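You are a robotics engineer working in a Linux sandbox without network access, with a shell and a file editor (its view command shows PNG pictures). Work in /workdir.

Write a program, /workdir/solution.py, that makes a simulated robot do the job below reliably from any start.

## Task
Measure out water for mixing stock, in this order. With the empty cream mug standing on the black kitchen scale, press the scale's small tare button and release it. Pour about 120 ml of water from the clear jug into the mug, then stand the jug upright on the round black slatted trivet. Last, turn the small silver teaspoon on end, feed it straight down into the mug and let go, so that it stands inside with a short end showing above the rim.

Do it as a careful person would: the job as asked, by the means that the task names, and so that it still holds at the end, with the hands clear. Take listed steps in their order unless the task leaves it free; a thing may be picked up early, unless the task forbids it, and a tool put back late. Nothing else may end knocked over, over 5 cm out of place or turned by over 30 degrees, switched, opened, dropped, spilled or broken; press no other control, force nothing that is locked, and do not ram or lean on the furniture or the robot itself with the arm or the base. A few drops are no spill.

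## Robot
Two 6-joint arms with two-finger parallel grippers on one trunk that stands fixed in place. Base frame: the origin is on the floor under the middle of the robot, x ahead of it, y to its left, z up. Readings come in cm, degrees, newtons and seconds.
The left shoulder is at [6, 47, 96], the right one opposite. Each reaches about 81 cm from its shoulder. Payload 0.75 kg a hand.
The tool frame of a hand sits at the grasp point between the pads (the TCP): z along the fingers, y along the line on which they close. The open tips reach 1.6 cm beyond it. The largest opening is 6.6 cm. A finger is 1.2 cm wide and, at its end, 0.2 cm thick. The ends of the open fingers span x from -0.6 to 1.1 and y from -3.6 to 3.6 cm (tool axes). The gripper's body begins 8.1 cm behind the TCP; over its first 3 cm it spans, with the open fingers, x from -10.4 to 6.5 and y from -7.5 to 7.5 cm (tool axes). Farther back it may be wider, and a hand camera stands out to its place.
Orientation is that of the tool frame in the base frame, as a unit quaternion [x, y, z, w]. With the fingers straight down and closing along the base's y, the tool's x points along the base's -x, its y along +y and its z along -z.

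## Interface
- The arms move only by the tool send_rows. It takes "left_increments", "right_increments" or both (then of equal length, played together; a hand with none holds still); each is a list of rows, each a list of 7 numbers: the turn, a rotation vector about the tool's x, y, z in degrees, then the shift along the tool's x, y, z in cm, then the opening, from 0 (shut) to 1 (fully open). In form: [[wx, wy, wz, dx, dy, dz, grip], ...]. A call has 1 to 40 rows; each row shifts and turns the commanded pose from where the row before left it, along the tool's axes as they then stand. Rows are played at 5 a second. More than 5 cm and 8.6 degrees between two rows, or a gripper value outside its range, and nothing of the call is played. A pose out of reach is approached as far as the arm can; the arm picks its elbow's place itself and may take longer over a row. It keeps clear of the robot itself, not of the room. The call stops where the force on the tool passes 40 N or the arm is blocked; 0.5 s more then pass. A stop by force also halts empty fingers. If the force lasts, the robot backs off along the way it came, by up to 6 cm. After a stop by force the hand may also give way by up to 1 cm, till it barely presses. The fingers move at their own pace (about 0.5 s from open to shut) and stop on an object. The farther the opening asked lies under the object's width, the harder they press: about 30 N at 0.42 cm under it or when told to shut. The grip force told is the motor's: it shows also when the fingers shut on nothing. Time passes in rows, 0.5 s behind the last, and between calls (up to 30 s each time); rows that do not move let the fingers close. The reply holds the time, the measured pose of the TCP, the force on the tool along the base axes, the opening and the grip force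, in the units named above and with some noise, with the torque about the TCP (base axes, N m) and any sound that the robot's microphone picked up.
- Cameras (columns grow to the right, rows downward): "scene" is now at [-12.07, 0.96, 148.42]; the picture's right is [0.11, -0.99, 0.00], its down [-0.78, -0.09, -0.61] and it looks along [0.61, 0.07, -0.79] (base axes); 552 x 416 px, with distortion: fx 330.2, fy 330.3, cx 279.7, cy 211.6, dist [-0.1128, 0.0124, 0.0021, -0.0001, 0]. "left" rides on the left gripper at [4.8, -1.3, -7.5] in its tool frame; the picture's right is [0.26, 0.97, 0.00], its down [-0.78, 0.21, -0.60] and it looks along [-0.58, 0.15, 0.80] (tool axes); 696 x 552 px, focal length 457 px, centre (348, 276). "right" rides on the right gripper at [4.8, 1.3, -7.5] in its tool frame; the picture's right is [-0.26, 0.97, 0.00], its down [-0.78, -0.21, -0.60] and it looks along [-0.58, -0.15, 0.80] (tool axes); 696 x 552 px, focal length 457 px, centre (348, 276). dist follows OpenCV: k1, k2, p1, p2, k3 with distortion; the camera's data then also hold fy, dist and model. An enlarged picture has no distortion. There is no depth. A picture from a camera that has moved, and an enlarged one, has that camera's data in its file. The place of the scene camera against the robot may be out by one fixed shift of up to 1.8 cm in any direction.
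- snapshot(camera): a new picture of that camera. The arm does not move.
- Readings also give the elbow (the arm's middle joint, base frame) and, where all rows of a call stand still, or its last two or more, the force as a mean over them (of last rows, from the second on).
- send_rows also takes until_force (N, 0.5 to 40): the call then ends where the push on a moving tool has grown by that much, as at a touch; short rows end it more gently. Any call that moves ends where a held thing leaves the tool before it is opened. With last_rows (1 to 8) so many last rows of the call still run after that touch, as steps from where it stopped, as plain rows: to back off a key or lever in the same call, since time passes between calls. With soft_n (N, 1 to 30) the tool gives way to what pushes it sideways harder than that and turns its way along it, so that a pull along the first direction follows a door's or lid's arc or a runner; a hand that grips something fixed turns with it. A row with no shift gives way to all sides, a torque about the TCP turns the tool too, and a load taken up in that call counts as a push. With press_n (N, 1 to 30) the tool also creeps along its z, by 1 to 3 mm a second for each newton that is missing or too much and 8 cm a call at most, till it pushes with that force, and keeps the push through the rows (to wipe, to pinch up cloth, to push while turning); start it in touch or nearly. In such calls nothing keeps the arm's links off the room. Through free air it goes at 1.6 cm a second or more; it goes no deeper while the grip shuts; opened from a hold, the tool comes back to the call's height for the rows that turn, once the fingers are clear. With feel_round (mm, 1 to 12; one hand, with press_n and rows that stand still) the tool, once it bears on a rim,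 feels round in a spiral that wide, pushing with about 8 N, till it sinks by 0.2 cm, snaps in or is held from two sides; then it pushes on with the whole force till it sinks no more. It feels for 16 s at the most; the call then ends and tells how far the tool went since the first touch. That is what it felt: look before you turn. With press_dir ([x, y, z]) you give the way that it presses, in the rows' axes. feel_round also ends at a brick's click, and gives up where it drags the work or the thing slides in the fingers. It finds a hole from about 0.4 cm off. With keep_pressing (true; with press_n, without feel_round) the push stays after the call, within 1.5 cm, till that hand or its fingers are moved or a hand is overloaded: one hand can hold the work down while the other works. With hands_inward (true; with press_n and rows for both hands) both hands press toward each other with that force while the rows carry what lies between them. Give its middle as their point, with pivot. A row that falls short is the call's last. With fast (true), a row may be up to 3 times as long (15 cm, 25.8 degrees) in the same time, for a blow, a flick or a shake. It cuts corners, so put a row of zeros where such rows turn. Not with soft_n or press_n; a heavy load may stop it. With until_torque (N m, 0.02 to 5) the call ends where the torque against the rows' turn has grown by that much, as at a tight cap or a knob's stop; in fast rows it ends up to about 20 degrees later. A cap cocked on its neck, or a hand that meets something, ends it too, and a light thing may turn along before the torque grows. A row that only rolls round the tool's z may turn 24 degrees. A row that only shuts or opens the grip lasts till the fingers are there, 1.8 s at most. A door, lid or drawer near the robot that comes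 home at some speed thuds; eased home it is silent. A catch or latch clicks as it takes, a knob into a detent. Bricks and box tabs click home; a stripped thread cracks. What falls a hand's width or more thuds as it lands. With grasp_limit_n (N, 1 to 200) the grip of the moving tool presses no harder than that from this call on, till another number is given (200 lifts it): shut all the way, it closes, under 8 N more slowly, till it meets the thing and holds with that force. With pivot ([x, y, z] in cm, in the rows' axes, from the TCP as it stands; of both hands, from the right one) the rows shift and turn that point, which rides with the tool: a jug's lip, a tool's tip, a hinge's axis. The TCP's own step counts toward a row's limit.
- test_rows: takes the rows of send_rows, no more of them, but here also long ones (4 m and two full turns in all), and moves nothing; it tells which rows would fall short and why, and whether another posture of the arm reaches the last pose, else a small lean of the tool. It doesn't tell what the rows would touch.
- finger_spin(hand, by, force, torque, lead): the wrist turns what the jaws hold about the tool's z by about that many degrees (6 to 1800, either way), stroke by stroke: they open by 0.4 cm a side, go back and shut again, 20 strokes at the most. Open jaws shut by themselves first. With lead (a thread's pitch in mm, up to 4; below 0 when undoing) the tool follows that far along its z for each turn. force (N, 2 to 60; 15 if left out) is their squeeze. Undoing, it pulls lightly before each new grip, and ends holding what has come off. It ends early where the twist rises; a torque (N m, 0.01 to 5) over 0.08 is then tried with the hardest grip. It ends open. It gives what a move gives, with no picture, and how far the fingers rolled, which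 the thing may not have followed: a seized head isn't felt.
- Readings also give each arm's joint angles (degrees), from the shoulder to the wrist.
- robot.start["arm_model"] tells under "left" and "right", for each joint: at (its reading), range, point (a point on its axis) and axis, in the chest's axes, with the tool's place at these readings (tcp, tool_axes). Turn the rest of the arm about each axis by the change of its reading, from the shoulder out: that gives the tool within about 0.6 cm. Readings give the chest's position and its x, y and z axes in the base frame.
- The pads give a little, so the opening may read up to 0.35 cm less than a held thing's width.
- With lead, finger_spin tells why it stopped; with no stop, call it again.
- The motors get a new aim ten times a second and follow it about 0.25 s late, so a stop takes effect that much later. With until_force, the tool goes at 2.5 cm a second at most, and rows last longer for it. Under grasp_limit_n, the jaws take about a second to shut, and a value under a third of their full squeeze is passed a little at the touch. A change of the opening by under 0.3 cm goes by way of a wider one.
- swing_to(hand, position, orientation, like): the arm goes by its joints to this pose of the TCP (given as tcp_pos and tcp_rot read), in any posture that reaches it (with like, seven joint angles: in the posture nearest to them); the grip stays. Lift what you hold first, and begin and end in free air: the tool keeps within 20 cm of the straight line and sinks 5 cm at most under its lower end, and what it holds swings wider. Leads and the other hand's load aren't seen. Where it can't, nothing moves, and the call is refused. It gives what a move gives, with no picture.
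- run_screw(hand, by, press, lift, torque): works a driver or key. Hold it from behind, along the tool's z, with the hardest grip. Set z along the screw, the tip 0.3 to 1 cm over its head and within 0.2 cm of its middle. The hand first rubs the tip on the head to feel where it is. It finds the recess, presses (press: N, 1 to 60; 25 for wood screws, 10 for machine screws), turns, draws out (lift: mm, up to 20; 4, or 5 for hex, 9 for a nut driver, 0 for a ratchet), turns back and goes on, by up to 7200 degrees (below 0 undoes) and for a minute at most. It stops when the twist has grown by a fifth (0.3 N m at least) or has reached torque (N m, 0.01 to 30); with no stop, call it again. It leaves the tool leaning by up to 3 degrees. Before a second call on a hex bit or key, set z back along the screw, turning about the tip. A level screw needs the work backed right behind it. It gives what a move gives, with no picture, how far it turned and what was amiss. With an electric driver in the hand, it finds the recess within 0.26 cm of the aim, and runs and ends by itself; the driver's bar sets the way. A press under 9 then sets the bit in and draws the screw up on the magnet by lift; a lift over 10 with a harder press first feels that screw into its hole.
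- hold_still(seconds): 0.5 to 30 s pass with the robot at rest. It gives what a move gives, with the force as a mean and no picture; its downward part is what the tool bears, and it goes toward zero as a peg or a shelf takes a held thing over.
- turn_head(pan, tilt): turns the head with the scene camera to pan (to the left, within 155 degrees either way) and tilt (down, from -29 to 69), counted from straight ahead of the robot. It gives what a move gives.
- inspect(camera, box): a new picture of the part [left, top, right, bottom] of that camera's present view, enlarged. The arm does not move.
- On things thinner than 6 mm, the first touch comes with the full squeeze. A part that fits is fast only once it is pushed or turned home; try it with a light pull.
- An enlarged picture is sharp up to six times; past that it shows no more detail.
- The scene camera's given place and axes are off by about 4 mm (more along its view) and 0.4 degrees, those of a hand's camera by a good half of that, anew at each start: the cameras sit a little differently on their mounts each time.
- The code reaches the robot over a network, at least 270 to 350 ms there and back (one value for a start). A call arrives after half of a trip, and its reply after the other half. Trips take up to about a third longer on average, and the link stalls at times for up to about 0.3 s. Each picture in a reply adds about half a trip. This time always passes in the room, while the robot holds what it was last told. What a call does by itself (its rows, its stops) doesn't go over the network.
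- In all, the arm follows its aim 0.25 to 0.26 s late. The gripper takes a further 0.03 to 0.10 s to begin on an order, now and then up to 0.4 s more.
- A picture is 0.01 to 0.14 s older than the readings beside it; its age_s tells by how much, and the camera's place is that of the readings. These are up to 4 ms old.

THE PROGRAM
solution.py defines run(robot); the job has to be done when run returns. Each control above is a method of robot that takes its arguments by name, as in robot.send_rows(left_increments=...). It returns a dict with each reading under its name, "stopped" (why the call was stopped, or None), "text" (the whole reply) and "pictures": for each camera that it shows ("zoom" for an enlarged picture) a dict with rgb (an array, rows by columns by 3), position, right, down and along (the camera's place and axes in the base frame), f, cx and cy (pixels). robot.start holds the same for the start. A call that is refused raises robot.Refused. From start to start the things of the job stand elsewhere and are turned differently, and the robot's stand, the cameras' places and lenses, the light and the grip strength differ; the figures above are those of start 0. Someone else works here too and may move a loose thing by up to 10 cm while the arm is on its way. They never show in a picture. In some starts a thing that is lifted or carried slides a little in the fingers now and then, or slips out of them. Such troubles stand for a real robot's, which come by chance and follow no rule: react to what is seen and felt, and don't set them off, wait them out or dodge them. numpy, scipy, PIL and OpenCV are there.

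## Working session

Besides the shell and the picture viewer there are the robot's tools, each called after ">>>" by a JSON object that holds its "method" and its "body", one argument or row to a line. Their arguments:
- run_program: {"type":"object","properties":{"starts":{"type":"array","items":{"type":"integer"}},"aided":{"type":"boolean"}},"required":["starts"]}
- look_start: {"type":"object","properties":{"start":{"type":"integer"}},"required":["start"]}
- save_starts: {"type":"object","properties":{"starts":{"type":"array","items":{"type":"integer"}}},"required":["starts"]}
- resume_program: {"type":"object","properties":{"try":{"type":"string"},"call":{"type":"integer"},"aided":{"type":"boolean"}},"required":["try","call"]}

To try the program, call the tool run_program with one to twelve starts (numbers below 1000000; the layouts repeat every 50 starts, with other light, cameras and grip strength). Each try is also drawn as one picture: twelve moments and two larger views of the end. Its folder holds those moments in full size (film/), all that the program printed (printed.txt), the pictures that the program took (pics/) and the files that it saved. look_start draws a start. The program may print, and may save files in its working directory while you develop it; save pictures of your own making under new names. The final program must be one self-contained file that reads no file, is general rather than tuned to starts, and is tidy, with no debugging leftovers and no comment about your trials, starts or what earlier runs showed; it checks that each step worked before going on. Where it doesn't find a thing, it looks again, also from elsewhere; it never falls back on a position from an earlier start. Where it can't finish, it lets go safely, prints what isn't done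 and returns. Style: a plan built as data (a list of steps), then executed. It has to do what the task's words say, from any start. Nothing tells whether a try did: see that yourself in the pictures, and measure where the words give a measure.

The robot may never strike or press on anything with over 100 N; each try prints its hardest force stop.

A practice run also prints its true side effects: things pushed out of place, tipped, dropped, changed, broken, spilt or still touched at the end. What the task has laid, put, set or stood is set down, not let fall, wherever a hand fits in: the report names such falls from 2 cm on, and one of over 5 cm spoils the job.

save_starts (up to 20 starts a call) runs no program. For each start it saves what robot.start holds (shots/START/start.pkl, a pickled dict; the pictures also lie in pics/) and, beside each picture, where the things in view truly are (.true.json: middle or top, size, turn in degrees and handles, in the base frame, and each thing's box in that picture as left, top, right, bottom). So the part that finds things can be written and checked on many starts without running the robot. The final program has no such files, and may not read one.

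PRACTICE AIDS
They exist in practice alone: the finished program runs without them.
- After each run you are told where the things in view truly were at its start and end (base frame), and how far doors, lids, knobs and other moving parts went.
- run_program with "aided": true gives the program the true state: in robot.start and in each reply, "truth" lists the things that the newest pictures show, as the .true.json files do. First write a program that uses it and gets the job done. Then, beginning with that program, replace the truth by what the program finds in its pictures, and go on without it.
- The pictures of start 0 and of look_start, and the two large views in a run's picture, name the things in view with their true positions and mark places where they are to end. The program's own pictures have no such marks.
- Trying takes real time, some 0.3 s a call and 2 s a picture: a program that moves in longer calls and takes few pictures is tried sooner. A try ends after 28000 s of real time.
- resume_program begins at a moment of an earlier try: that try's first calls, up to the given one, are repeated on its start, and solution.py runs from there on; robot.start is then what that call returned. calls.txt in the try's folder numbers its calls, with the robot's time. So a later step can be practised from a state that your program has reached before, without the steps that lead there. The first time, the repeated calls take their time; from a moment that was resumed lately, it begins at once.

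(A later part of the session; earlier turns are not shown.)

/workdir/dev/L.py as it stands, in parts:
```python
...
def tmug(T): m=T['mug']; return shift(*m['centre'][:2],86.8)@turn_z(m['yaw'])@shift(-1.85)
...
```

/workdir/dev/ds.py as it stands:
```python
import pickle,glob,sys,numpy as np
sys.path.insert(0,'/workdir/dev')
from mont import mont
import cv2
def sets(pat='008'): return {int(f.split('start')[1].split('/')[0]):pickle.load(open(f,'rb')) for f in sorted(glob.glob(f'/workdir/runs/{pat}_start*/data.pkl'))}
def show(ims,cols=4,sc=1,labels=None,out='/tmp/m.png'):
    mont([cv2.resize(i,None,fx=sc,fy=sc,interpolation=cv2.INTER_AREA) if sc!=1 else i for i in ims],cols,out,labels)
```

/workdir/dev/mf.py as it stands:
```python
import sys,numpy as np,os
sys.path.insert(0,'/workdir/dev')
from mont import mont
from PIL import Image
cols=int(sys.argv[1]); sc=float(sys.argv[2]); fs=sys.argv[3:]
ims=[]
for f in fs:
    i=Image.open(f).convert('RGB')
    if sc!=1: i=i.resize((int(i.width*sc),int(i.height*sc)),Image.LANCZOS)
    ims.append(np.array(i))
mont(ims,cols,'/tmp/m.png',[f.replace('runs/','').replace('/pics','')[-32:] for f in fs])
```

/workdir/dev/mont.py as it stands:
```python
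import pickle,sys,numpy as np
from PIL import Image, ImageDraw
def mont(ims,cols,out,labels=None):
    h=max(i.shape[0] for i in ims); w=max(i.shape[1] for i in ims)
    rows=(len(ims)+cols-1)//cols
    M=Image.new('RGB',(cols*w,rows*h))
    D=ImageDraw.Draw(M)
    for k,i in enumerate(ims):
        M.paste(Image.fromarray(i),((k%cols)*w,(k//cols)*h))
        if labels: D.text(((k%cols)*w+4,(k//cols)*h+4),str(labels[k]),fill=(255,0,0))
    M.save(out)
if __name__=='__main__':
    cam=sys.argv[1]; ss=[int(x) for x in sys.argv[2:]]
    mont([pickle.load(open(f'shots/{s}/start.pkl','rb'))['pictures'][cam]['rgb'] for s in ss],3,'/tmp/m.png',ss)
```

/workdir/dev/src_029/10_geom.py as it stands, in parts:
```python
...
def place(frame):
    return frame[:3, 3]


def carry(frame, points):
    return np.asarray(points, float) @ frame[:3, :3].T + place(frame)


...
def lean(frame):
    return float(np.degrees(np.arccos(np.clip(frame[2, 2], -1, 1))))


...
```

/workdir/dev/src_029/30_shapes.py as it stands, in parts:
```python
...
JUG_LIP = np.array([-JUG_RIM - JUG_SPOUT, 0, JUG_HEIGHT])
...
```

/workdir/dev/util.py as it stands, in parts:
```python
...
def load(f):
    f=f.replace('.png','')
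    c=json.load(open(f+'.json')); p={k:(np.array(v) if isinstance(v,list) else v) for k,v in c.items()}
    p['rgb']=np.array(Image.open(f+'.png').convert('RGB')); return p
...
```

```bash
cd /workdir && ls runs/028_start36 runs/029_start35 | head -70 | tr '\n' ' '; echo; awk '/=== pour/{f=1} /=== stand the jug/{f=0} f' runs/030_start29/log.txt | grep -v weigh | cut -c1-230 | head -50
```

```text
runs/028_start36: calls.txt film film.png log.txt pics printed.txt solution.py views.pkl  runs/029_start35: calls.txt film film.png fit000_panel.jpg fit001_mug.jpg fit002_jug.jpg fit003_trivet.jpg fit004_jug.jpg fit005_jug.jpg fit006_jug.jpg fit007_jug.jpg fit008_panel.jpg fit009_mug.jpg fit010_mug.jpg fit011_jug.jpg fit012_jug.jpg fit013_mug.jpg fit014_jug.jpg fit015_jug.jpg fit016_mug.jpg fit017_jug.jpg fit018_jug.jpg fit019_mug.jpg fit020_jug.jpg fit021_jug.jpg fit022_jug.jpg fit023_jug.jpg fit024_trivet.jpg fit025_jug.jpg fit026_jug.jpg fit027_trivet.jpg fit028_jug.jpg fit029_trivet.jpg log.txt p008_0.jpg p009_0.jpg p010_0.jpg p011_0.jpg p012_0.jpg p013_0.jpg p014_0.jpg p015_0.jpg p016_6.jpg p017_11.jpg p018_13.jpg p019_17.jpg p020_21.jpg p021_25.jpg p022_27.jpg p023_35.jpg p024_40.jpg p025_44.jpg p026_48.jpg p027_51.jpg p028_54.jpg p029_56.jpg p030_59.jpg p031_63.jpg p032_67.jpg 
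[ 43  74.4] === pour 120 ml into the mug
[ 44  74.4] fit#13 panel m=0.77 at [33.2  1.9 85. ] yaw -0 lean 0 moved [-0. -0.  0.] [ 0.  0. -0.]  | kitchen scale:[34.0, 2.2, 85.9] yaw -90.0 tilt 0 z [85.0, 86.8]
[ 45  74.4] fit#14 mug m=0.52 at [34.9  1.9 86.8] yaw -0 lean 0 moved [-0. -0.  0.] [0. 0. 0.]  | mug:[35.8, 0.4, 91.5] yaw -90.0 tilt 0 z [86.8, 96.3]
[ 46  86.5]   right rows 40 pos [37.13, -12.49, 113.24] F [-4.0, -15.5, -11.3] w 1.38 q [70.7, 1.7, 0.0, 102.4, -79.1, 66.3, 71.3]  
[ 49  86.5] fit#15 mug m=0.60 at [35.   1.9 86.8] yaw -90 lean 0 moved [0. 0. 0.] [0. 0. 0.]  | mug:[35.8, 0.4, 91.5] yaw -90.0 tilt 0 z [86.8, 96.3]
[ 50  86.5] fit#16 jug m=0.70 at [ 36.2 -12.8  97.7] yaw -78 lean 36 moved [-0.9  1.  -1.6] [ 0.2 -1.2  1.8] ctr [ 35.7  -9.9 104.6] | water jug:[36.8, -9.2, 104.3] yaw -75.0 tilt 37 z [93.1, 115.5]
[ 50  86.5] fit#17 jug m=0.75 at [ 36.3 -12.8  97.7] yaw -76 lean 37 moved [-0.5  1.3 -1.6] [-0.2 -2.3  3.7] ctr [ 35.9  -9.8 104.5] | water jug:[36.8, -9.2, 104.3] yaw -75.0 tilt 37 z [93.1, 115.5]
[ 51  91.4]   right rows 3 pos [37.91, -11.64, 112.43] F [-5.3, -16.2, -9.8] w 1.33 q [70.5, 5.0, 0.0, 101.0, -81.6, 67.5, 69.7]  
[ 53  91.4] fit#18 mug m=0.60 at [35.   1.9 86.8] yaw -90 lean 0 moved [-0. -0.  0.] [0. 0. 0.]  | mug:[35.8, 0.4, 91.5] yaw -90.0 tilt 0 z [86.8, 96.3]
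[ 54  91.4] fit#19 jug m=0.76 at [ 37.4 -13.1  96.9] yaw -78 lean 41 moved [ 0.1  0.2 -0. ] [-0.3 -0.2  0.7] ctr [ 36.8  -9.6 103.5] | water jug:[37.9, -9.1, 103.2] yaw -75.0 tilt 41 z [91.9, 114.5]
[ 54  91.4] fit#20 jug m=0.80 at [ 37.5 -13.   96.8] yaw -76 lean 41 moved [ 0.5  0.2 -0.2] [-0.3  0.1  2.3] ctr [ 37.   -9.6 103.4] | water jug:[37.9, -9.1, 103.2] yaw -75.0 tilt 41 z [91.9, 114.5]
[ 55  95.4]   right rows 3 pos [38.08, -11.41, 112.46] F [-4.2, -17.0, -9.3] w 1.3 q [70.9, 7.2, 0.0, 99.1, -82.8, 70.8, 66.7]  
[ 57  95.4] fit#21 mug m=0.60 at [34.9  1.9 86.8] yaw -90 lean 0 moved [-0. -0.  0.] [0. 0. 0.]  | mug:[35.8, 0.4, 91.5] yaw -90.0 tilt 0 z [86.8, 96.3]
[ 58  95.4] fit#22 jug m=0.63 at [ 37.7 -13.7  97. ] yaw -79 lean 45 moved [-0.   0.1 -0.1] [-0.1  0.8  0.7] ctr [ 37.1  -9.8 103.3] | water jug:[38.3, -9.3, 102.9] yaw -77.0 tilt 44 z [91.6, 114.3]
[ 58  95.4] fit#23 jug m=0.64 at [ 37.8 -13.7  96.9] yaw -78 lean 44 moved [ 0.2  0.1 -0.3] [-0.   1.3  1.9] ctr [ 37.2  -9.8 103.2] | water jug:[38.3, -9.3, 102.9] yaw -77.0 tilt 44 z [91.6, 114.3]
[ 59 100.2]   right rows 3 pos [37.66, -10.72, 112.53] F [-3.8, -16.5, -9.3] w 1.22 q [72.1, 8.8, 0.0, 98.0, -84.2, 73.0, 63.9]  
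[ 61 100.2] fit#24 mug m=0.60 at [35.   1.9 86.8] yaw -90 lean 0 moved [0. 0. 0.] [0. 0. 0.]  | mug:[35.8, 0.4, 91.5] yaw -90.0 tilt 0 z [86.8, 96.3]
[ 62 100.2] fit#25 jug m=0.52 at [ 37.5 -13.6  97.2] yaw -79 lean 47 moved [ 0.   0.2 -0. ] [-0.3  1.7  0.6] ctr [ 36.8  -9.4 103.3] | water jug:[38.0, -9.0, 102.9] yaw -76.0 tilt 46 z [91.6, 114.3]
[ 62 100.2] fit#26 jug m=0.54 at [ 37.4 -13.5  97.2] yaw -77 lean 47 moved [ 0.2  0.1 -0. ] [-0.1  2.4  2.3] ctr [ 36.8  -9.4 103.4] | water jug:[38.0, -9.0, 102.9] yaw -76.0 tilt 46 z [91.6, 114.3]
[ 63 104.4]   right rows 2 pos [37.73, -10.52, 112.68] F [-1.6, -11.2, -6.0] w 1.18 q [72.3, 9.5, 0.0, 97.6, -85.4, 73.8, 61.9]  
[ 65 106.0]   right rows 1 pos [37.62, -10.31, 112.38] F [-3.0, -17.3, -8.8] w 1.14 q [72.6, 10.5, 0.0, 97.1, -85.6, 74.8, 60.4]  
[ 67 107.5]   right rows 1 pos [37.52, -10.04, 112.51] F [-2.9, -14.5, -6.9] w 1.12 q [72.9, 10.7, 0.0, 96.7, -85.8, 74.9, 59.5]  
[ 69 109.0]   right rows 1 pos [37.53, -9.81, 112.54] F [-3.4, -17.5, -8.3] w 1.12 q [73.0, 11.3, 0.0, 95.9, -85.8, 75.3, 58.8]  
[ 71 110.5]   right rows 1 pos [37.57, -9.62, 112.49] F [-3.4, -17.8, -9.3] w 1.1 q [73.1, 11.9, 0.0, 95.3, -85.9, 75.7, 57.9]  
[ 73 112.0]   right rows 1 pos [37.48, -9.51, 112.57] F [-3.8, -17.8, -9.1] w 1.09 q [73.2, 11.9, 0.0, 95.2, -86.0, 75.8, 57.2]  
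[ 75 113.5]   right rows 1 pos [37.38, -9.24, 112.56] F [-3.9, -18.6, -8.5] w 1.09 q [73.5, 12.5, 0.0, 94.7, -86.5, 76.4, 56.9]  
[ 77 115.1]   right rows 1 pos [37.36, -9.19, 112.68] F [-4.6, -15.5, -8.7] w 1.06 q [73.6, 12.6, 0.0, 94.6, -86.6, 76.4, 55.5]  
[ 79 116.6]   right rows 1 pos [37.4, -8.96, 112.79] F [-3.0, -17.5, -9.4] w 1.06 q [73.6, 12.9, 0.0, 93.9, -86.5, 76.4, 54.8]  
[ 81 118.1]   right rows 1 pos [37.5, -8.75, 112.6] F [-3.5, -17.3, -9.2] w 1.06 q [73.6, 13.5, 0.0, 93.4, -86.5, 76.6, 54.1]  
[ 83 119.6]   right rows 1 pos [37.24, -8.68, 112.54] F [-2.9, -16.1, -7.3] w 1.02 q [74.0, 13.7, 0.0, 93.3, -86.4, 77.2, 53.3]  
[ 85 121.1]   right rows 1 pos [37.29, -8.41, 112.77] F [-3.2, -17.4, -8.2] w 1.01 q [74.0, 14.2, 0.0, 92.2, -86.5, 77.6, 51.9]  
[ 87 122.6]   right rows 1 pos [37.3, -8.25, 112.77] F [-2.2, -13.2, -6.1] w 0.98 q [74.1, 14.7, 0.0, 91.8, -87.0, 78.0, 51.8]  
[ 89 124.1]   right rows 1 pos [37.27, -8.2, 112.8] F [-4.0, -17.0, -7.3] w 0.98 q [74.2, 14.8, 0.0, 91.8, -87.1, 78.1, 51.2]  
[ 91 125.7]   right rows 1 pos [37.24, -7.76, 112.77] F [-3.6, -18.5, -9.2] w 0.98 q [74.4, 15.5, 0.0, 90.9, -87.2, 78.1, 49.9]  
[ 93 127.1]   right rows 1 pos [37.16, -7.7, 112.86] F [-4.1, -18.7, -8.3] w 0.98 q [74.6, 15.7, 0.0, 90.6, -87.3, 78.6, 48.6]  
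[ 95 128.7]   right rows 1 pos [37.15, -7.54, 112.97] F [-4.6, -19.7, -8.8] w 0.98 q [74.6, 16.1, 0.0, 89.9, -87.3, 78.9, 48.2]  
[ 97 130.1]   right rows 1 pos [37.03, -7.31, 113.02] F [-2.4, -8.9, -5.8] w 0.98 q [74.9, 16.5, 0.0, 89.3, -87.4, 79.3, 47.5]  
[ 99 131.6]   right rows 1 pos [37.02, -7.19, 113.02] F [-3.7, -18.0, -9.0] w 0.98 q [74.9, 16.7, 0.0, 89.2, -87.6, 79.3, 46.4]  
[103 133.9]   right rows 1 pos [37.03, -6.73, 113.26] F [-3.9, -19.3, -8.1] w 0.98 q [75.1, 17.5, 0.0, 87.7, -87.6, 79.7, 44.9]  
[107 136.3]   right rows 1 pos [37.05, -6.72, 113.4] F [-3.7, -16.1, -8.3] w 0.98 q [75.2, 17.8, 0.0, 87.5, -88.2, 80.2, 44.6]  
[114 140.2]   right rows 1 pos [36.85, -6.48, 113.55] F [-4.4, -18.7, -8.1] w 0.98 q [75.4, 17.8, 0.0, 87.1, -88.2, 80.2, 43.0]  
[120 143.6]   right rows 1 pos [36.91, -6.18, 113.6] F [-3.8, -19.4, -7.8] w 0.98 q [75.5, 18.3, 0.0, 86.2, -88.2, 80.2, 42.2]  
[126 147.0]   right rows 1 pos [36.9, -6.14, 113.65] F [-1.0, -10.8, -5.0] w 0.98 q [75.5, 18.4, 0.0, 86.0, -88.2, 80.3, 42.2]  
[129 149.0]   right rows 1 pos [36.91, -6.2, 113.56] F [-3.1, -18.5, -8.9] w 0.98 q [75.5, 18.7, 0.0, 85.8, -88.2, 80.9, 41.3]  
[135 152.5]   right rows 1 pos [36.88, -6.13, 113.72] F [-2.7, -13.3, -5.5] w 0.98 q [75.6, 18.8, 0.0, 85.6, -88.5, 81.0, 41.2]  
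[139 154.9]   right rows 1 pos [36.87, -6.04, 113.72] F [-4.7, -19.2, -8.1] w 0.98 q [75.6, 19.0, 0.0, 85.4, -88.5, 80.9, 40.7]  
[143 157.8]   right rows 3 pos [37.23, -7.12, 113.38] F [4.2, 21.1, -3.9] w 0.98 q [74.6, 16.2, 0.0, 88.5, -86.7, 78.4, 47.3]  
[146 167.4]   right rows 30 pos [40.16, -24.39, 112.46] F [7.5, 14.1, -0.9] w 1.22 q [52.3, -18.7, 0.0, 124.7, -83.4, 41.7, 104.6]  
```

```bash
cd /workdir && r=runs/030_start; g(){ grep -A14 "=== lift the jug" $r$1/log.txt | grep -o "fit#[0-9]*" | sed -n "$2p" | sed 's/fit#//' | xargs printf "$r$1/fit%03d_jug.jpg"; }; python3 dev/mf.py 4 0.68 $(for s in 35 29 37 52; do echo $(g $s 2); done) $(for s in 35 29 37 52; do echo $(g $s 4); done); for s in 29 37 52; do grep -A13 "=== lift the jug" $r$s/log.txt | cut -c1-210 | grep -v "===" | sed 's/ q .*//'; done
```

```text
[ 27  53.3]   right rows 25 pos [12.47, -22.69, 99.0] F [-2.5, 3.5, 5.4] w 6.59
[ 28  54.4]   right rows 1 pos [12.55, -22.6, 98.58] F [0.7, -3.8, 3.3] w 6.59
[ 29  55.4]   right rows 1 pos [12.55, -22.66, 98.49] F [-0.5, -6.0, -2.6] w 6.59
[ 30  56.5]   right rows 1 pos [12.49, -22.57, 98.47] F [3.2, -2.8, -7.0] w 6.59
[ 31  56.5] fit#9 jug m=0.45 at [ 26.9 -14.8  86.4] yaw -105 lean 1 moved [1.1 3.4 1.6] [ 0.3 -1.4  0.7] ctr [ 26.5 -16.2  93.7] | water jug:[26.6, -19.1, 92.2] yaw -106.0 tilt 0 z [85.0, 99.5]
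[ 32  59.5]   right rows 6 pos [17.54, -21.72, 98.89] F [-4.8, 12.8, -4.1] w 6.59
[ 33  60.6]   right rows 1 pos [17.85, -21.94, 98.86] F [-5.5, 12.1, -2.6] w 6.59
[ 34  60.6] fit#10 jug m=0.48 at [ 27.2 -15.3  86.4] yaw -105 lean 1 moved [ 0.3 -0.5  0. ] [-0.1 -0.1  0. ] ctr [ 26.7 -16.7  93.7] | water jug:[26.6, -19.1, 92.2] yaw -106.0 tilt 0 z [85.0, 99.5]
[ 35  63.4]   right rows 4 pos [20.99, -23.27, 97.66] F [-2.5, 12.7, -3.5] w 3.01
[ 36  64.5]   right rows 1 pos [21.03, -23.29, 97.7] F [-0.5, 9.2, -6.5] w 3.01
[ 37  65.5]   right rows 1 pos [20.99, -23.34, 97.98] F [1.3, 3.7, -7.1] w 3.01
[ 38  67.5]   right rows 6 pos [25.45, -24.53, 96.63] F [-3.3, 8.6, 0.3] w 2.98
[ 39  68.6]   right rows 1 pos [25.77, -24.48, 96.56] F [-5.1, 7.2, 3.4] w 2.99
[ 44  92.8]   right rows 24 pos [30.43, -23.27, 99.42] F [0.3, 2.2, 5.1] w 6.6
[ 45  93.9]   right rows 1 pos [30.47, -23.05, 98.73] F [-0.3, 2.3, 5.7] w 6.6
[ 46  93.9] fit#12 jug m=0.53 at [ 43.5 -18.3  86.1] yaw -112 lean 3 moved [-0.6  2.6  1.5] [ 0.3 -3.   2. ] ctr [ 42.9 -19.5  93.4] | water jug:[43.0, -21.5, 92.2] yaw -114.0 tilt 0 z [85.0, 99.5]
[ 47  96.8]   right rows 4 pos [33.78, -24.15, 98.2] F [1.0, 6.7, 1.2] w 6.6
[ 48  97.9]   right rows 1 pos [33.81, -24.17, 98.2] F [0.2, 1.4, -5.8] w 6.6
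[ 49  98.9]   right rows 1 pos [33.77, -24.27, 98.4] F [1.4, -0.2, -10.1] w 6.6
[ 50  98.9] fit#13 jug m=0.56 at [ 43.3 -18.7  85.8] yaw -112 lean 4 moved [-0.  -0.3 -0.1] [-0.1 -0.7  0.6] ctr [ 42.8 -19.8  93.2] | water jug:[43.0, -21.5, 92.2] yaw -114.0 tilt 0 z [85.0, 99.5]
[ 51 101.5]   right rows 3 pos [36.31, -25.17, 98.11] F [4.7, 13.1, -4.7] w 3.0
[ 52 102.6]   right rows 1 pos [36.35, -25.53, 97.87] F [3.5, 11.0, -1.9] w 3.0
[ 53 104.7]   right rows 6 pos [40.83, -27.67, 96.58] F [-8.9, -6.9, 3.9] w 3.0
[ 54 105.8]   right rows 1 pos [41.03, -27.49, 96.37] F [-11.3, -9.1, 6.5] w 2.98
[ 55 106.9]   right rows 1 pos [41.13, -27.44, 95.69] F [-9.2, -10.2, 4.4] w 3.0
[ 56 109.0]   right rows 3 pos [41.14, -27.49, 95.68] F [-5.1, -4.2, 3.2] w 0.84
[ 41  84.5]   right rows 25 pos [19.71, -22.82, 99.57] F [-1.6, 2.0, 6.3] w 6.58
[ 42  85.6]   right rows 1 pos [19.67, -22.89, 98.72] F [-3.0, 1.2, 6.2] w 6.58
[ 43  85.6] fit#12 jug m=0.54 at [ 33.2 -16.2  85.4] yaw -102 lean 3 moved [ 0.3  1.2 -0.1] [1.  3.1 1.8] ctr [ 32.6 -18.1  92.5] | water jug:[32.8, -19.9, 92.2] yaw -105.0 tilt 0 z [85.0, 99.5]
[ 44  88.9]   right rows 6 pos [23.99, -24.73, 96.45] F [-2.8, 9.0, -1.1] w 6.58
[ 45  90.0]   right rows 1 pos [24.25, -24.74, 96.7] F [-2.0, 7.3, -4.8] w 6.58
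[ 46  91.0]   right rows 1 pos [24.28, -24.76, 96.76] F [2.0, 8.3, -8.0] w 6.58
[ 47  91.0] fit#13 jug m=0.58 at [ 32.9 -16.3  85.5] yaw -102 lean 3 moved [-0.2 -0.2  0.1] [-0.1  0.2  0.5] ctr [ 32.4 -18.3  92.6] | water jug:[32.8, -19.9, 92.2] yaw -105.0 tilt 0 z [85.0, 99.5]
[ 48  93.5]   right rows 3 pos [26.64, -25.39, 96.4] F [-0.7, 10.7, -3.7] w 2.98
[ 49  94.5]   right rows 1 pos [26.87, -25.58, 96.1] F [-1.7, 10.4, -3.7] w 2.98
[ 50  96.5]   right rows 6 pos [31.57, -26.67, 94.95] F [-6.5, -6.7, 4.9] w 2.98
[ 51  97.5]   right rows 1 pos [31.85, -26.56, 94.56] F [-5.4, -8.6, 3.3] w 2.98
[ 52 100.2]   right rows 3 pos [31.93, -26.43, 94.55] F [-4.7, -5.2, 5.6] w 0.48
[ 53 102.4]   right rows 7 pos [31.77, -26.98, 96.86] F [1.9, 13.8, -12.4] w 0.44Traceback (most recent call last):
  File "/workdir/dev/mf.py", line 8, in <module>
    i=Image.open(f).convert('RGB')
      ~~~~~~~~~~^^^
    fp = builtins.open(filename, "rb")
FileNotFoundError: [Errno 2] No such file or directory: 'runs/030_start29/fit000_jug.jpg'
```

View /tmp/m.png

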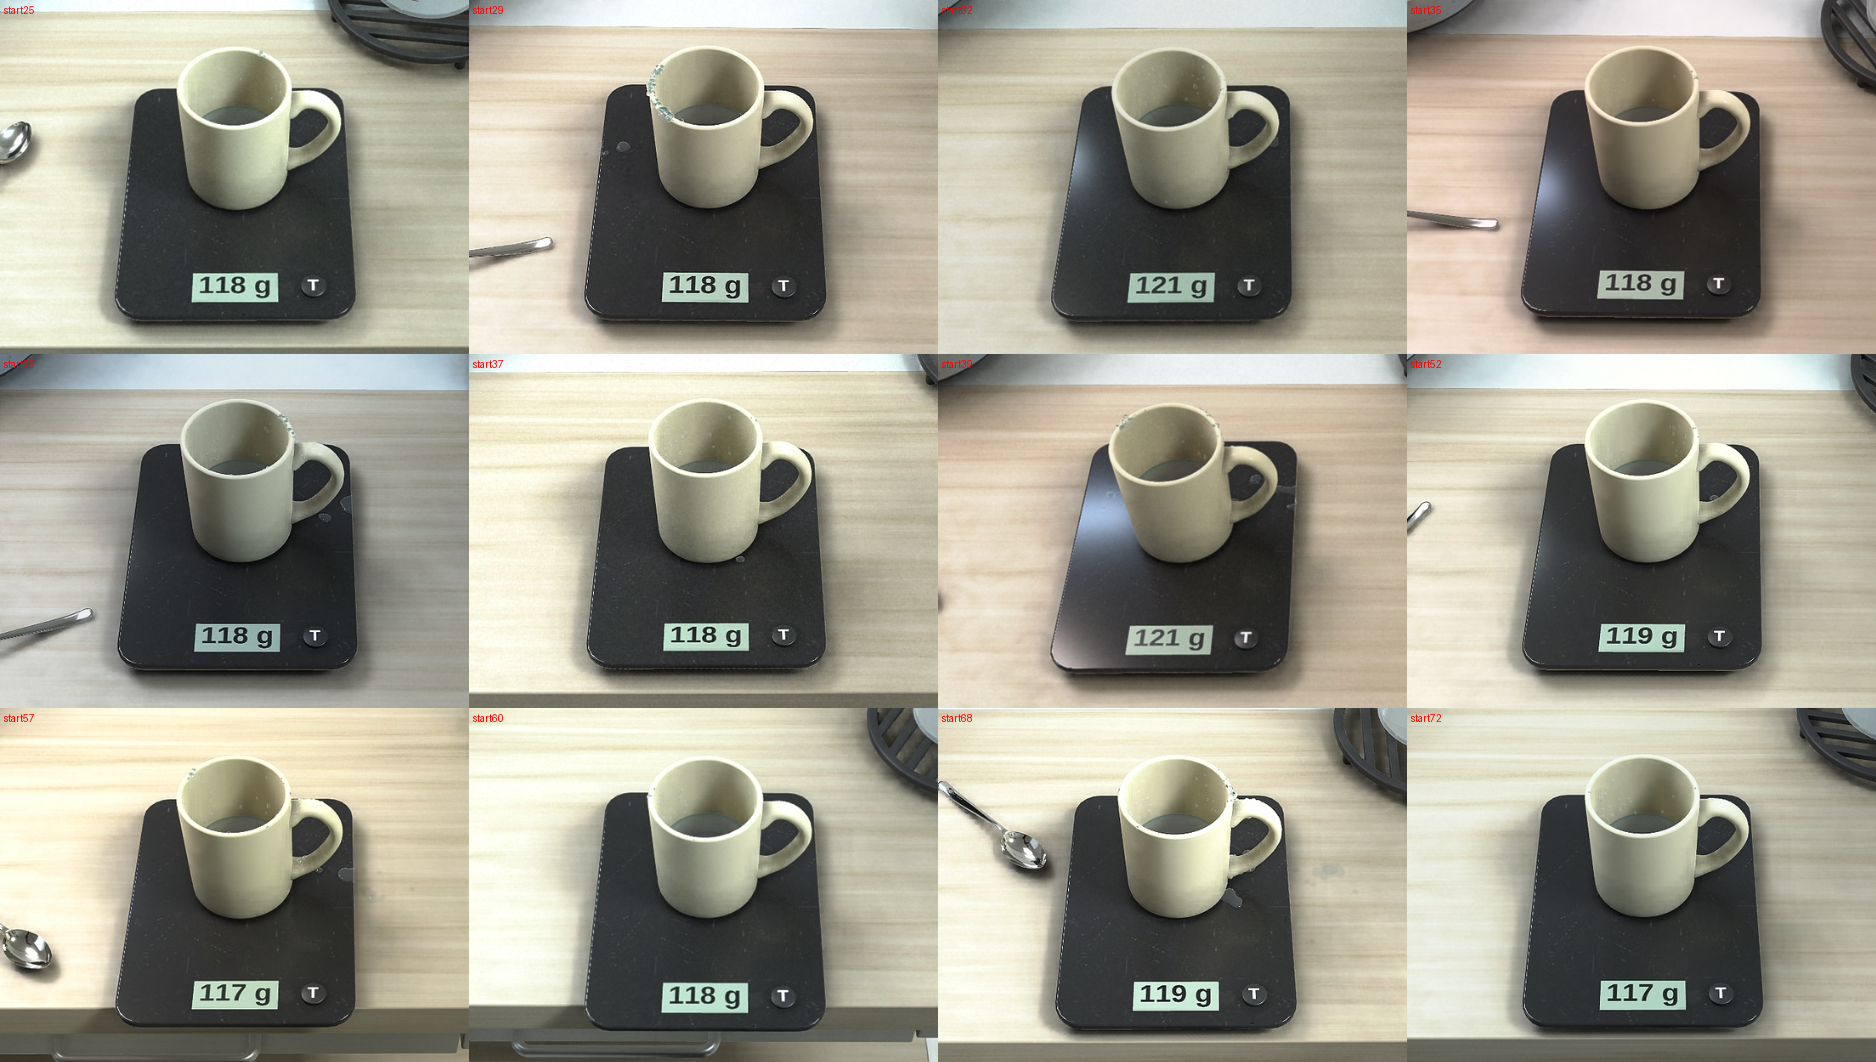

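```bash
cd /workdir && r=runs/030_start; python3 dev/mf.py 4 0.66 ${r}35/fit013_jug.jpg ${r}29/fit010_jug.jpg ${r}37/fit013_jug.jpg ${r}52/fit013_jug.jpg ${r}35/fit015_jug.jpg ${r}29/fit012_jug.jpg ${r}37/fit015_jug.jpg ${r}52/fit015_jug.jpg
```

```text
(no output)
```

View /tmp/m.png

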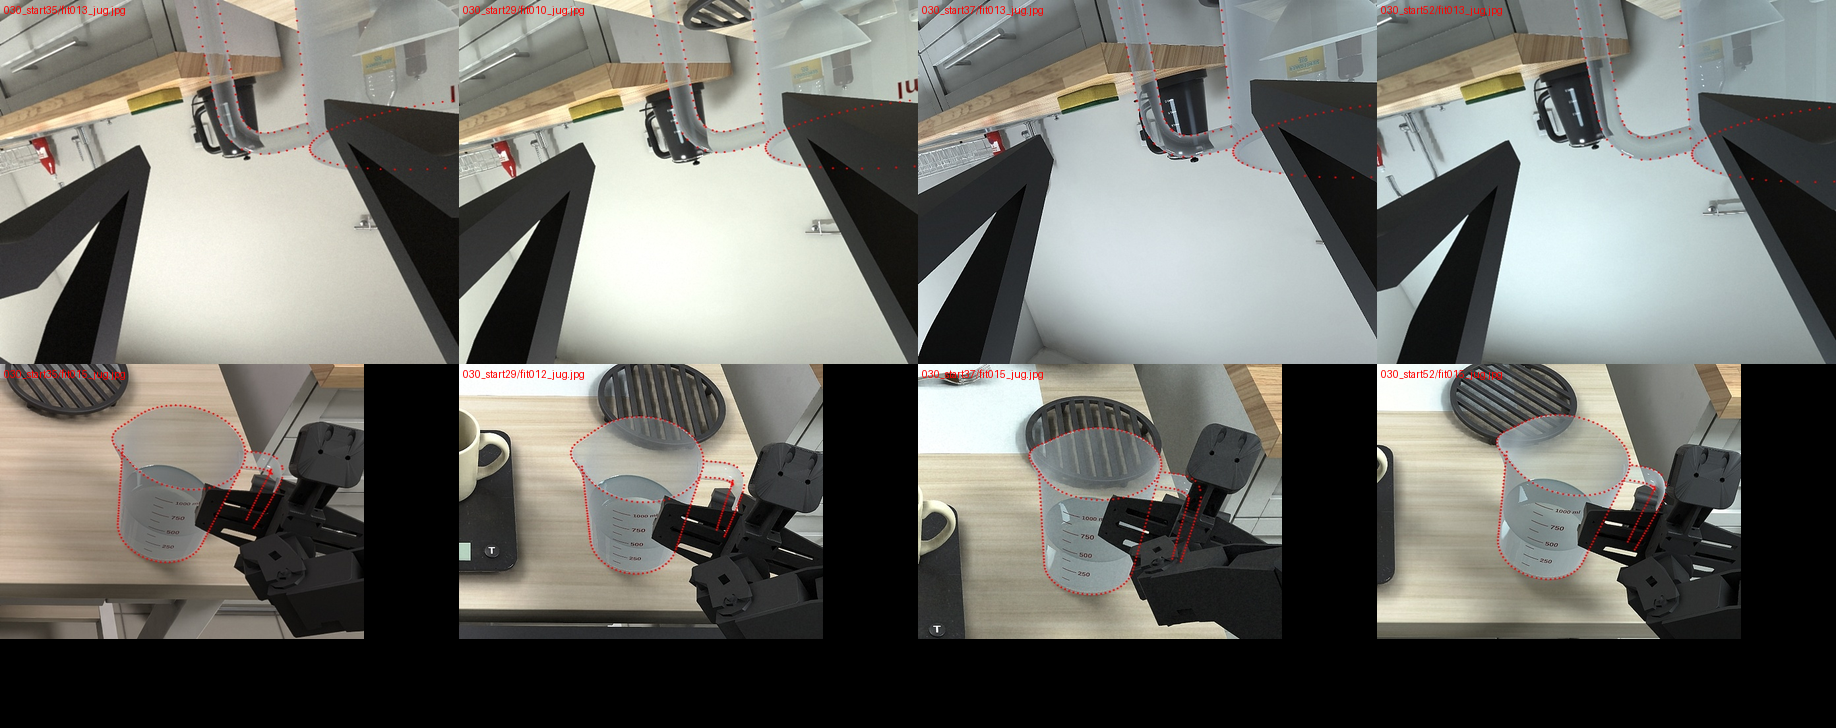

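```bash
cd /workdir && python3 - <<'E'
import pickle
f=pickle.load(open('runs/030_start68/fits.pkl','rb'))[-1]
for k in ('mug','water jug','teaspoon'): print(f['T'][k])
E
python3 dev/mf.py 6 0.55 runs/029_start35/p01[5-9]*.jpg runs/029_start35/p02[0-6]*.jpg; cat dev/t5.py | head -30
```

```text
{'name': 'mug', 'centre': [37.0, 0.2, 91.5], 'size': [11.6, 7.8, 9.5], 'yaw': -90.0, 'tilt': 0, 'foot_top_z': [86.8, 96.3], 'handles': [[37.0, -5.2, 92.3]]}
{'name': 'water jug', 'centre': [55.7, -21.9, 94.0], 'size': [17.3, 12.0, 14.5], 'yaw': -96.0, 'tilt': 0, 'foot_top_z': [86.8, 101.3], 'handles': [[54.9, -29.9, 94.8]]}
{'name': 'teaspoon', 'centre': [36.7, 2.9, 106.2], 'size': [14.0, 2.9, 1.4], 'yaw': -149.0, 'tilt': 91, 'foot_top_z': [99.2, 113.2], 'handles': [[36.8, 2.9, 108.1]]}
import re,glob,sys,numpy as np
np.set_printoptions(precision=1,suppress=True)
for d in sorted(glob.glob('runs/01[234]_start*')+glob.glob('runs/024_start*'),key=lambda d:(int(d.split('start')[1]),d)):
    L=open(d+'/log.txt').read().split('\n'); on=False; out=[]; ws=[]; last={}
    for l in L:
        if '=== pour' in l: on=True
        if '=== pick' in l: on=False
        if not on: continue
        m=re.search(r'\[\s*(\d+) .*fit#\d+ jug m=([\d.]+).*moved \[([^]]*)\] \[([^]]*)\]',l)
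        if m:
            k=int(m[1]); v=(float(m[2]),np.array(m[3].split(),float),np.array(m[4].split(),float))
            if k not in last or v[0]>last[k][0]+0.05: last[k]=v
        m=re.search(r'right rows.* w ([\d.]+)',l)
        if m and float(m[1])<2.5 and (not ws or abs(ws[-1]-float(m[1]))>0.05): ws.append(float(m[1]))
    print(d[5:],'|',' '.join(f"{v[2][0]:.0f},{v[2][1]:.0f},{v[2][2]:.0f}({np.linalg.norm(v[1]):.1f})" for v in last.values()),'| w',ws)
```

View /tmp/m.png

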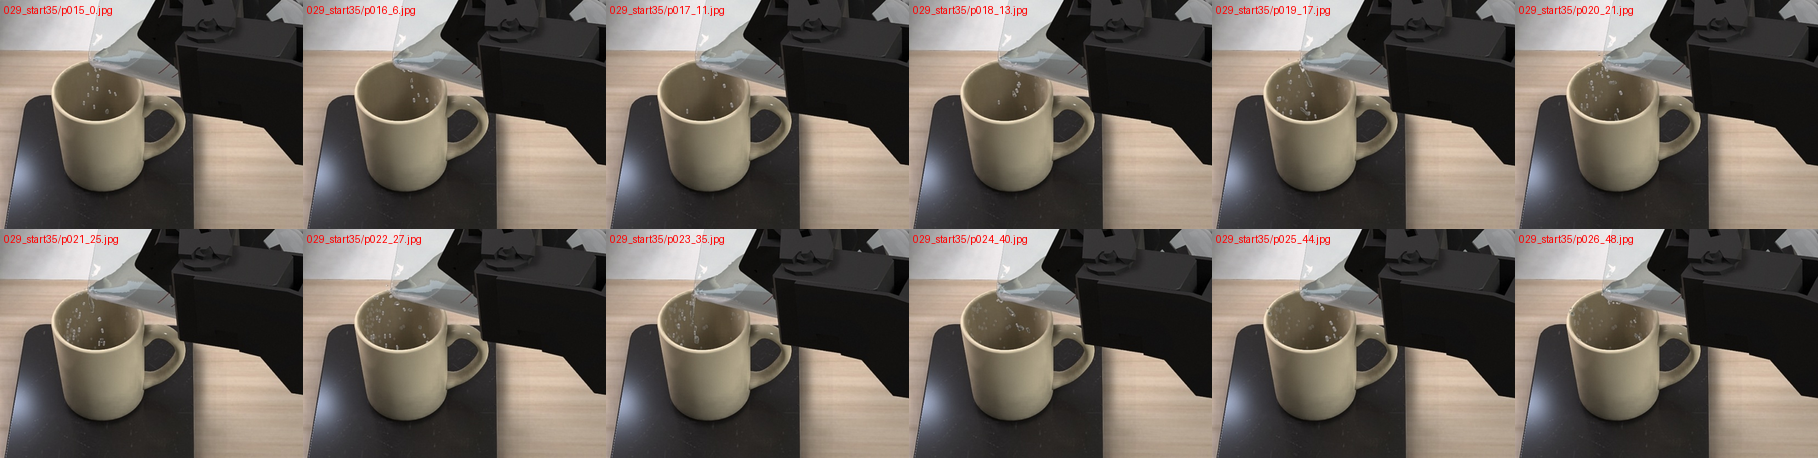

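```bash
cd /workdir && cat > dev/t10.py <<'E'
exec(open('dev/L.py').read())
for d in sorted(sum((glob.glob(f'runs/{r}_start*') for r in sys.argv[1:]),[])):
    fits=pickle.load(open(d+'/fits.pkl','rb')); out=[]
    js=[i for i,f in enumerate(fits) if f['nm']=='jug' and lean(f['frame'])>30]
    for a,b in zip(js[::2],js[1::2]):
        f=fits[b] if fits[b]['match']>fits[a]['match']+0.05 else fits[a]
        mug=[g for g in fits[:a] if g['nm']=='mug'][-1]; T=f['T']; t=T['water jug']
        e=(carry(f['frame'],[1.65,0,7.25])-place(mug['frame']))-(np.array(t['centre'])-place(tmug(T)))
        out.append((f['match'],lean(f['frame']),lean(f['frame'])-t['tilt'],e,np.linalg.norm(carry(f['frame'],JUG_LIP)-carry(f['guess'],JUG_LIP))))
    if out: print(d[5:],len(out),' | '.join(f"m{m:.2f} t{l:.0f}({dl:+.0f}) e{np.round(e,1)} dlip{dl2:.1f}" for m,l,dl,e,dl2 in out[-2:]))
E
python3 dev/t10.py 024 030
```

```text
024_start12 4 m0.75 t45(-0) e[-0.4 -0.   0.3] dlip0.3 | m0.74 t49(+1) e[-0.3  0.   0.3] dlip0.1
024_start16 4 m0.69 t45(+1) e[-0.1  0.1  0.3] dlip0.2 | m0.60 t49(+1) e[-0.1  0.1  0.4] dlip0.1
024_start20 4 m0.63 t46(+1) e[-0.3 -0.   0.3] dlip0.2 | m0.55 t49(+1) e[-0.3 -0.1  0.4] dlip0.1
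024_start25 4 m0.62 t46(+1) e[-0.1  0.   0.3] dlip0.2 | m0.63 t49(+1) e[-0.1  0.1  0.4] dlip0.2
024_start31 4 m0.66 t46(-0) e[-0.1  0.   0.1] dlip0.3 | m0.63 t48(+0) e[-0.1 -0.   0.2] dlip0.2
024_start32 4 m0.63 t46(-0) e[ 0.3  0.1 -0.1] dlip0.3 | m0.65 t49(-0) e[ 0.3  0.  -0.1] dlip0.2
024_start33 4 m0.67 t45(+0) e[-0.  -0.2  0.1] dlip0.1 | m0.66 t49(-0) e[ 0.  -0.1  0. ] dlip0.1
024_start34 4 m0.75 t45(-0) e[-0.1 -0.   0.2] dlip0.2 | m0.65 t48(+0) e[-0.   0.   0.3] dlip0.1
024_start35 4 m0.47 t45(-0) e[-1.2 -0.2  1. ] dlip0.2 | m0.40 t48(+0) e[-1.2 -0.3  1. ] dlip0.2
024_start36 4 m0.62 t45(-1) e[ 0.3 -0.1 -0.1] dlip0.4 | m0.64 t49(-0) e[ 0.5 -0.  -0.1] dlip0.2
024_start37 4 m0.68 t45(+1) e[-0.3  0.   0.4] dlip0.4 | m0.59 t48(+1) e[-0.4  0.1  0.4] dlip0.2
024_start39 4 m0.69 t46(-0) e[ 0.2 -0.  -0.1] dlip0.4 | m0.62 t49(-0) e[ 0.3  0.  -0.1] dlip0.1
030_start25 4 m0.73 t45(+1) e[-0.   0.   0.3] dlip0.0 | m0.72 t49(+1) e[-0.   0.1  0.4] dlip0.0
030_start29 4 m0.63 t45(+1) e[-0.3 -0.1  0.4] dlip0.3 | m0.52 t47(+1) e[-0.3 -0.1  0.4] dlip0.6
030_start32 4 m0.67 t45(-1) e[ 0.4  0.  -0.1] dlip0.2 | m0.59 t49(-0) e[ 0.5  0.  -0.1] dlip0.2
030_start35 4 m0.45 t45(+0) e[-0.8 -0.2  0.7] dlip0.3 | m0.40 t48(+1) e[-0.8 -0.2  0.7] dlip0.4
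030_start36 4 m0.60 t45(-1) e[ 0.4  0.  -0.1] dlip0.2 | m0.64 t49(-0) e[ 0.6  0.  -0.3] dlip0.2
030_start37 4 m0.60 t45(+1) e[-0.3  0.   0.4] dlip0.3 | m0.52 t49(+1) e[-0.2  0.   0.5] dlip0.1
030_start39 4 m0.64 t46(-0) e[ 0.2 -0.  -0.1] dlip0.2 | m0.59 t48(-1) e[ 0.3  0.  -0.1] dlip0.2
030_start52 4 m0.66 t46(-0) e[ 0.  -0.2 -0.1] dlip0.3 | m0.62 t49(-0) e[-0.  -0.2 -0. ] dlip0.1
030_start57 4 m0.64 t46(+1) e[-0.  -0.   0.1] dlip0.2 | m0.59 t49(+1) e[-0.1 -0.   0.3] dlip0.2
030_start60 4 m0.68 t46(-0) e[ 0.1 -0.1  0.1] dlip0.2 | m0.69 t49(-0) e[ 0.2 -0.  -0. ] dlip0.2
030_start68 4 m0.64 t46(-0) e[ 0.1 -0.  -0.1] dlip0.4 | m0.69 t49(-0) e[ 0.2 -0.1  0. ] dlip0.1
030_start72 4 m0.73 t46(+1) e[ 0.  -0.1  0.1] dlip0.1 | m0.70 t49(+1) e[ 0.1 -0.1  0.1] dlip0.1
```

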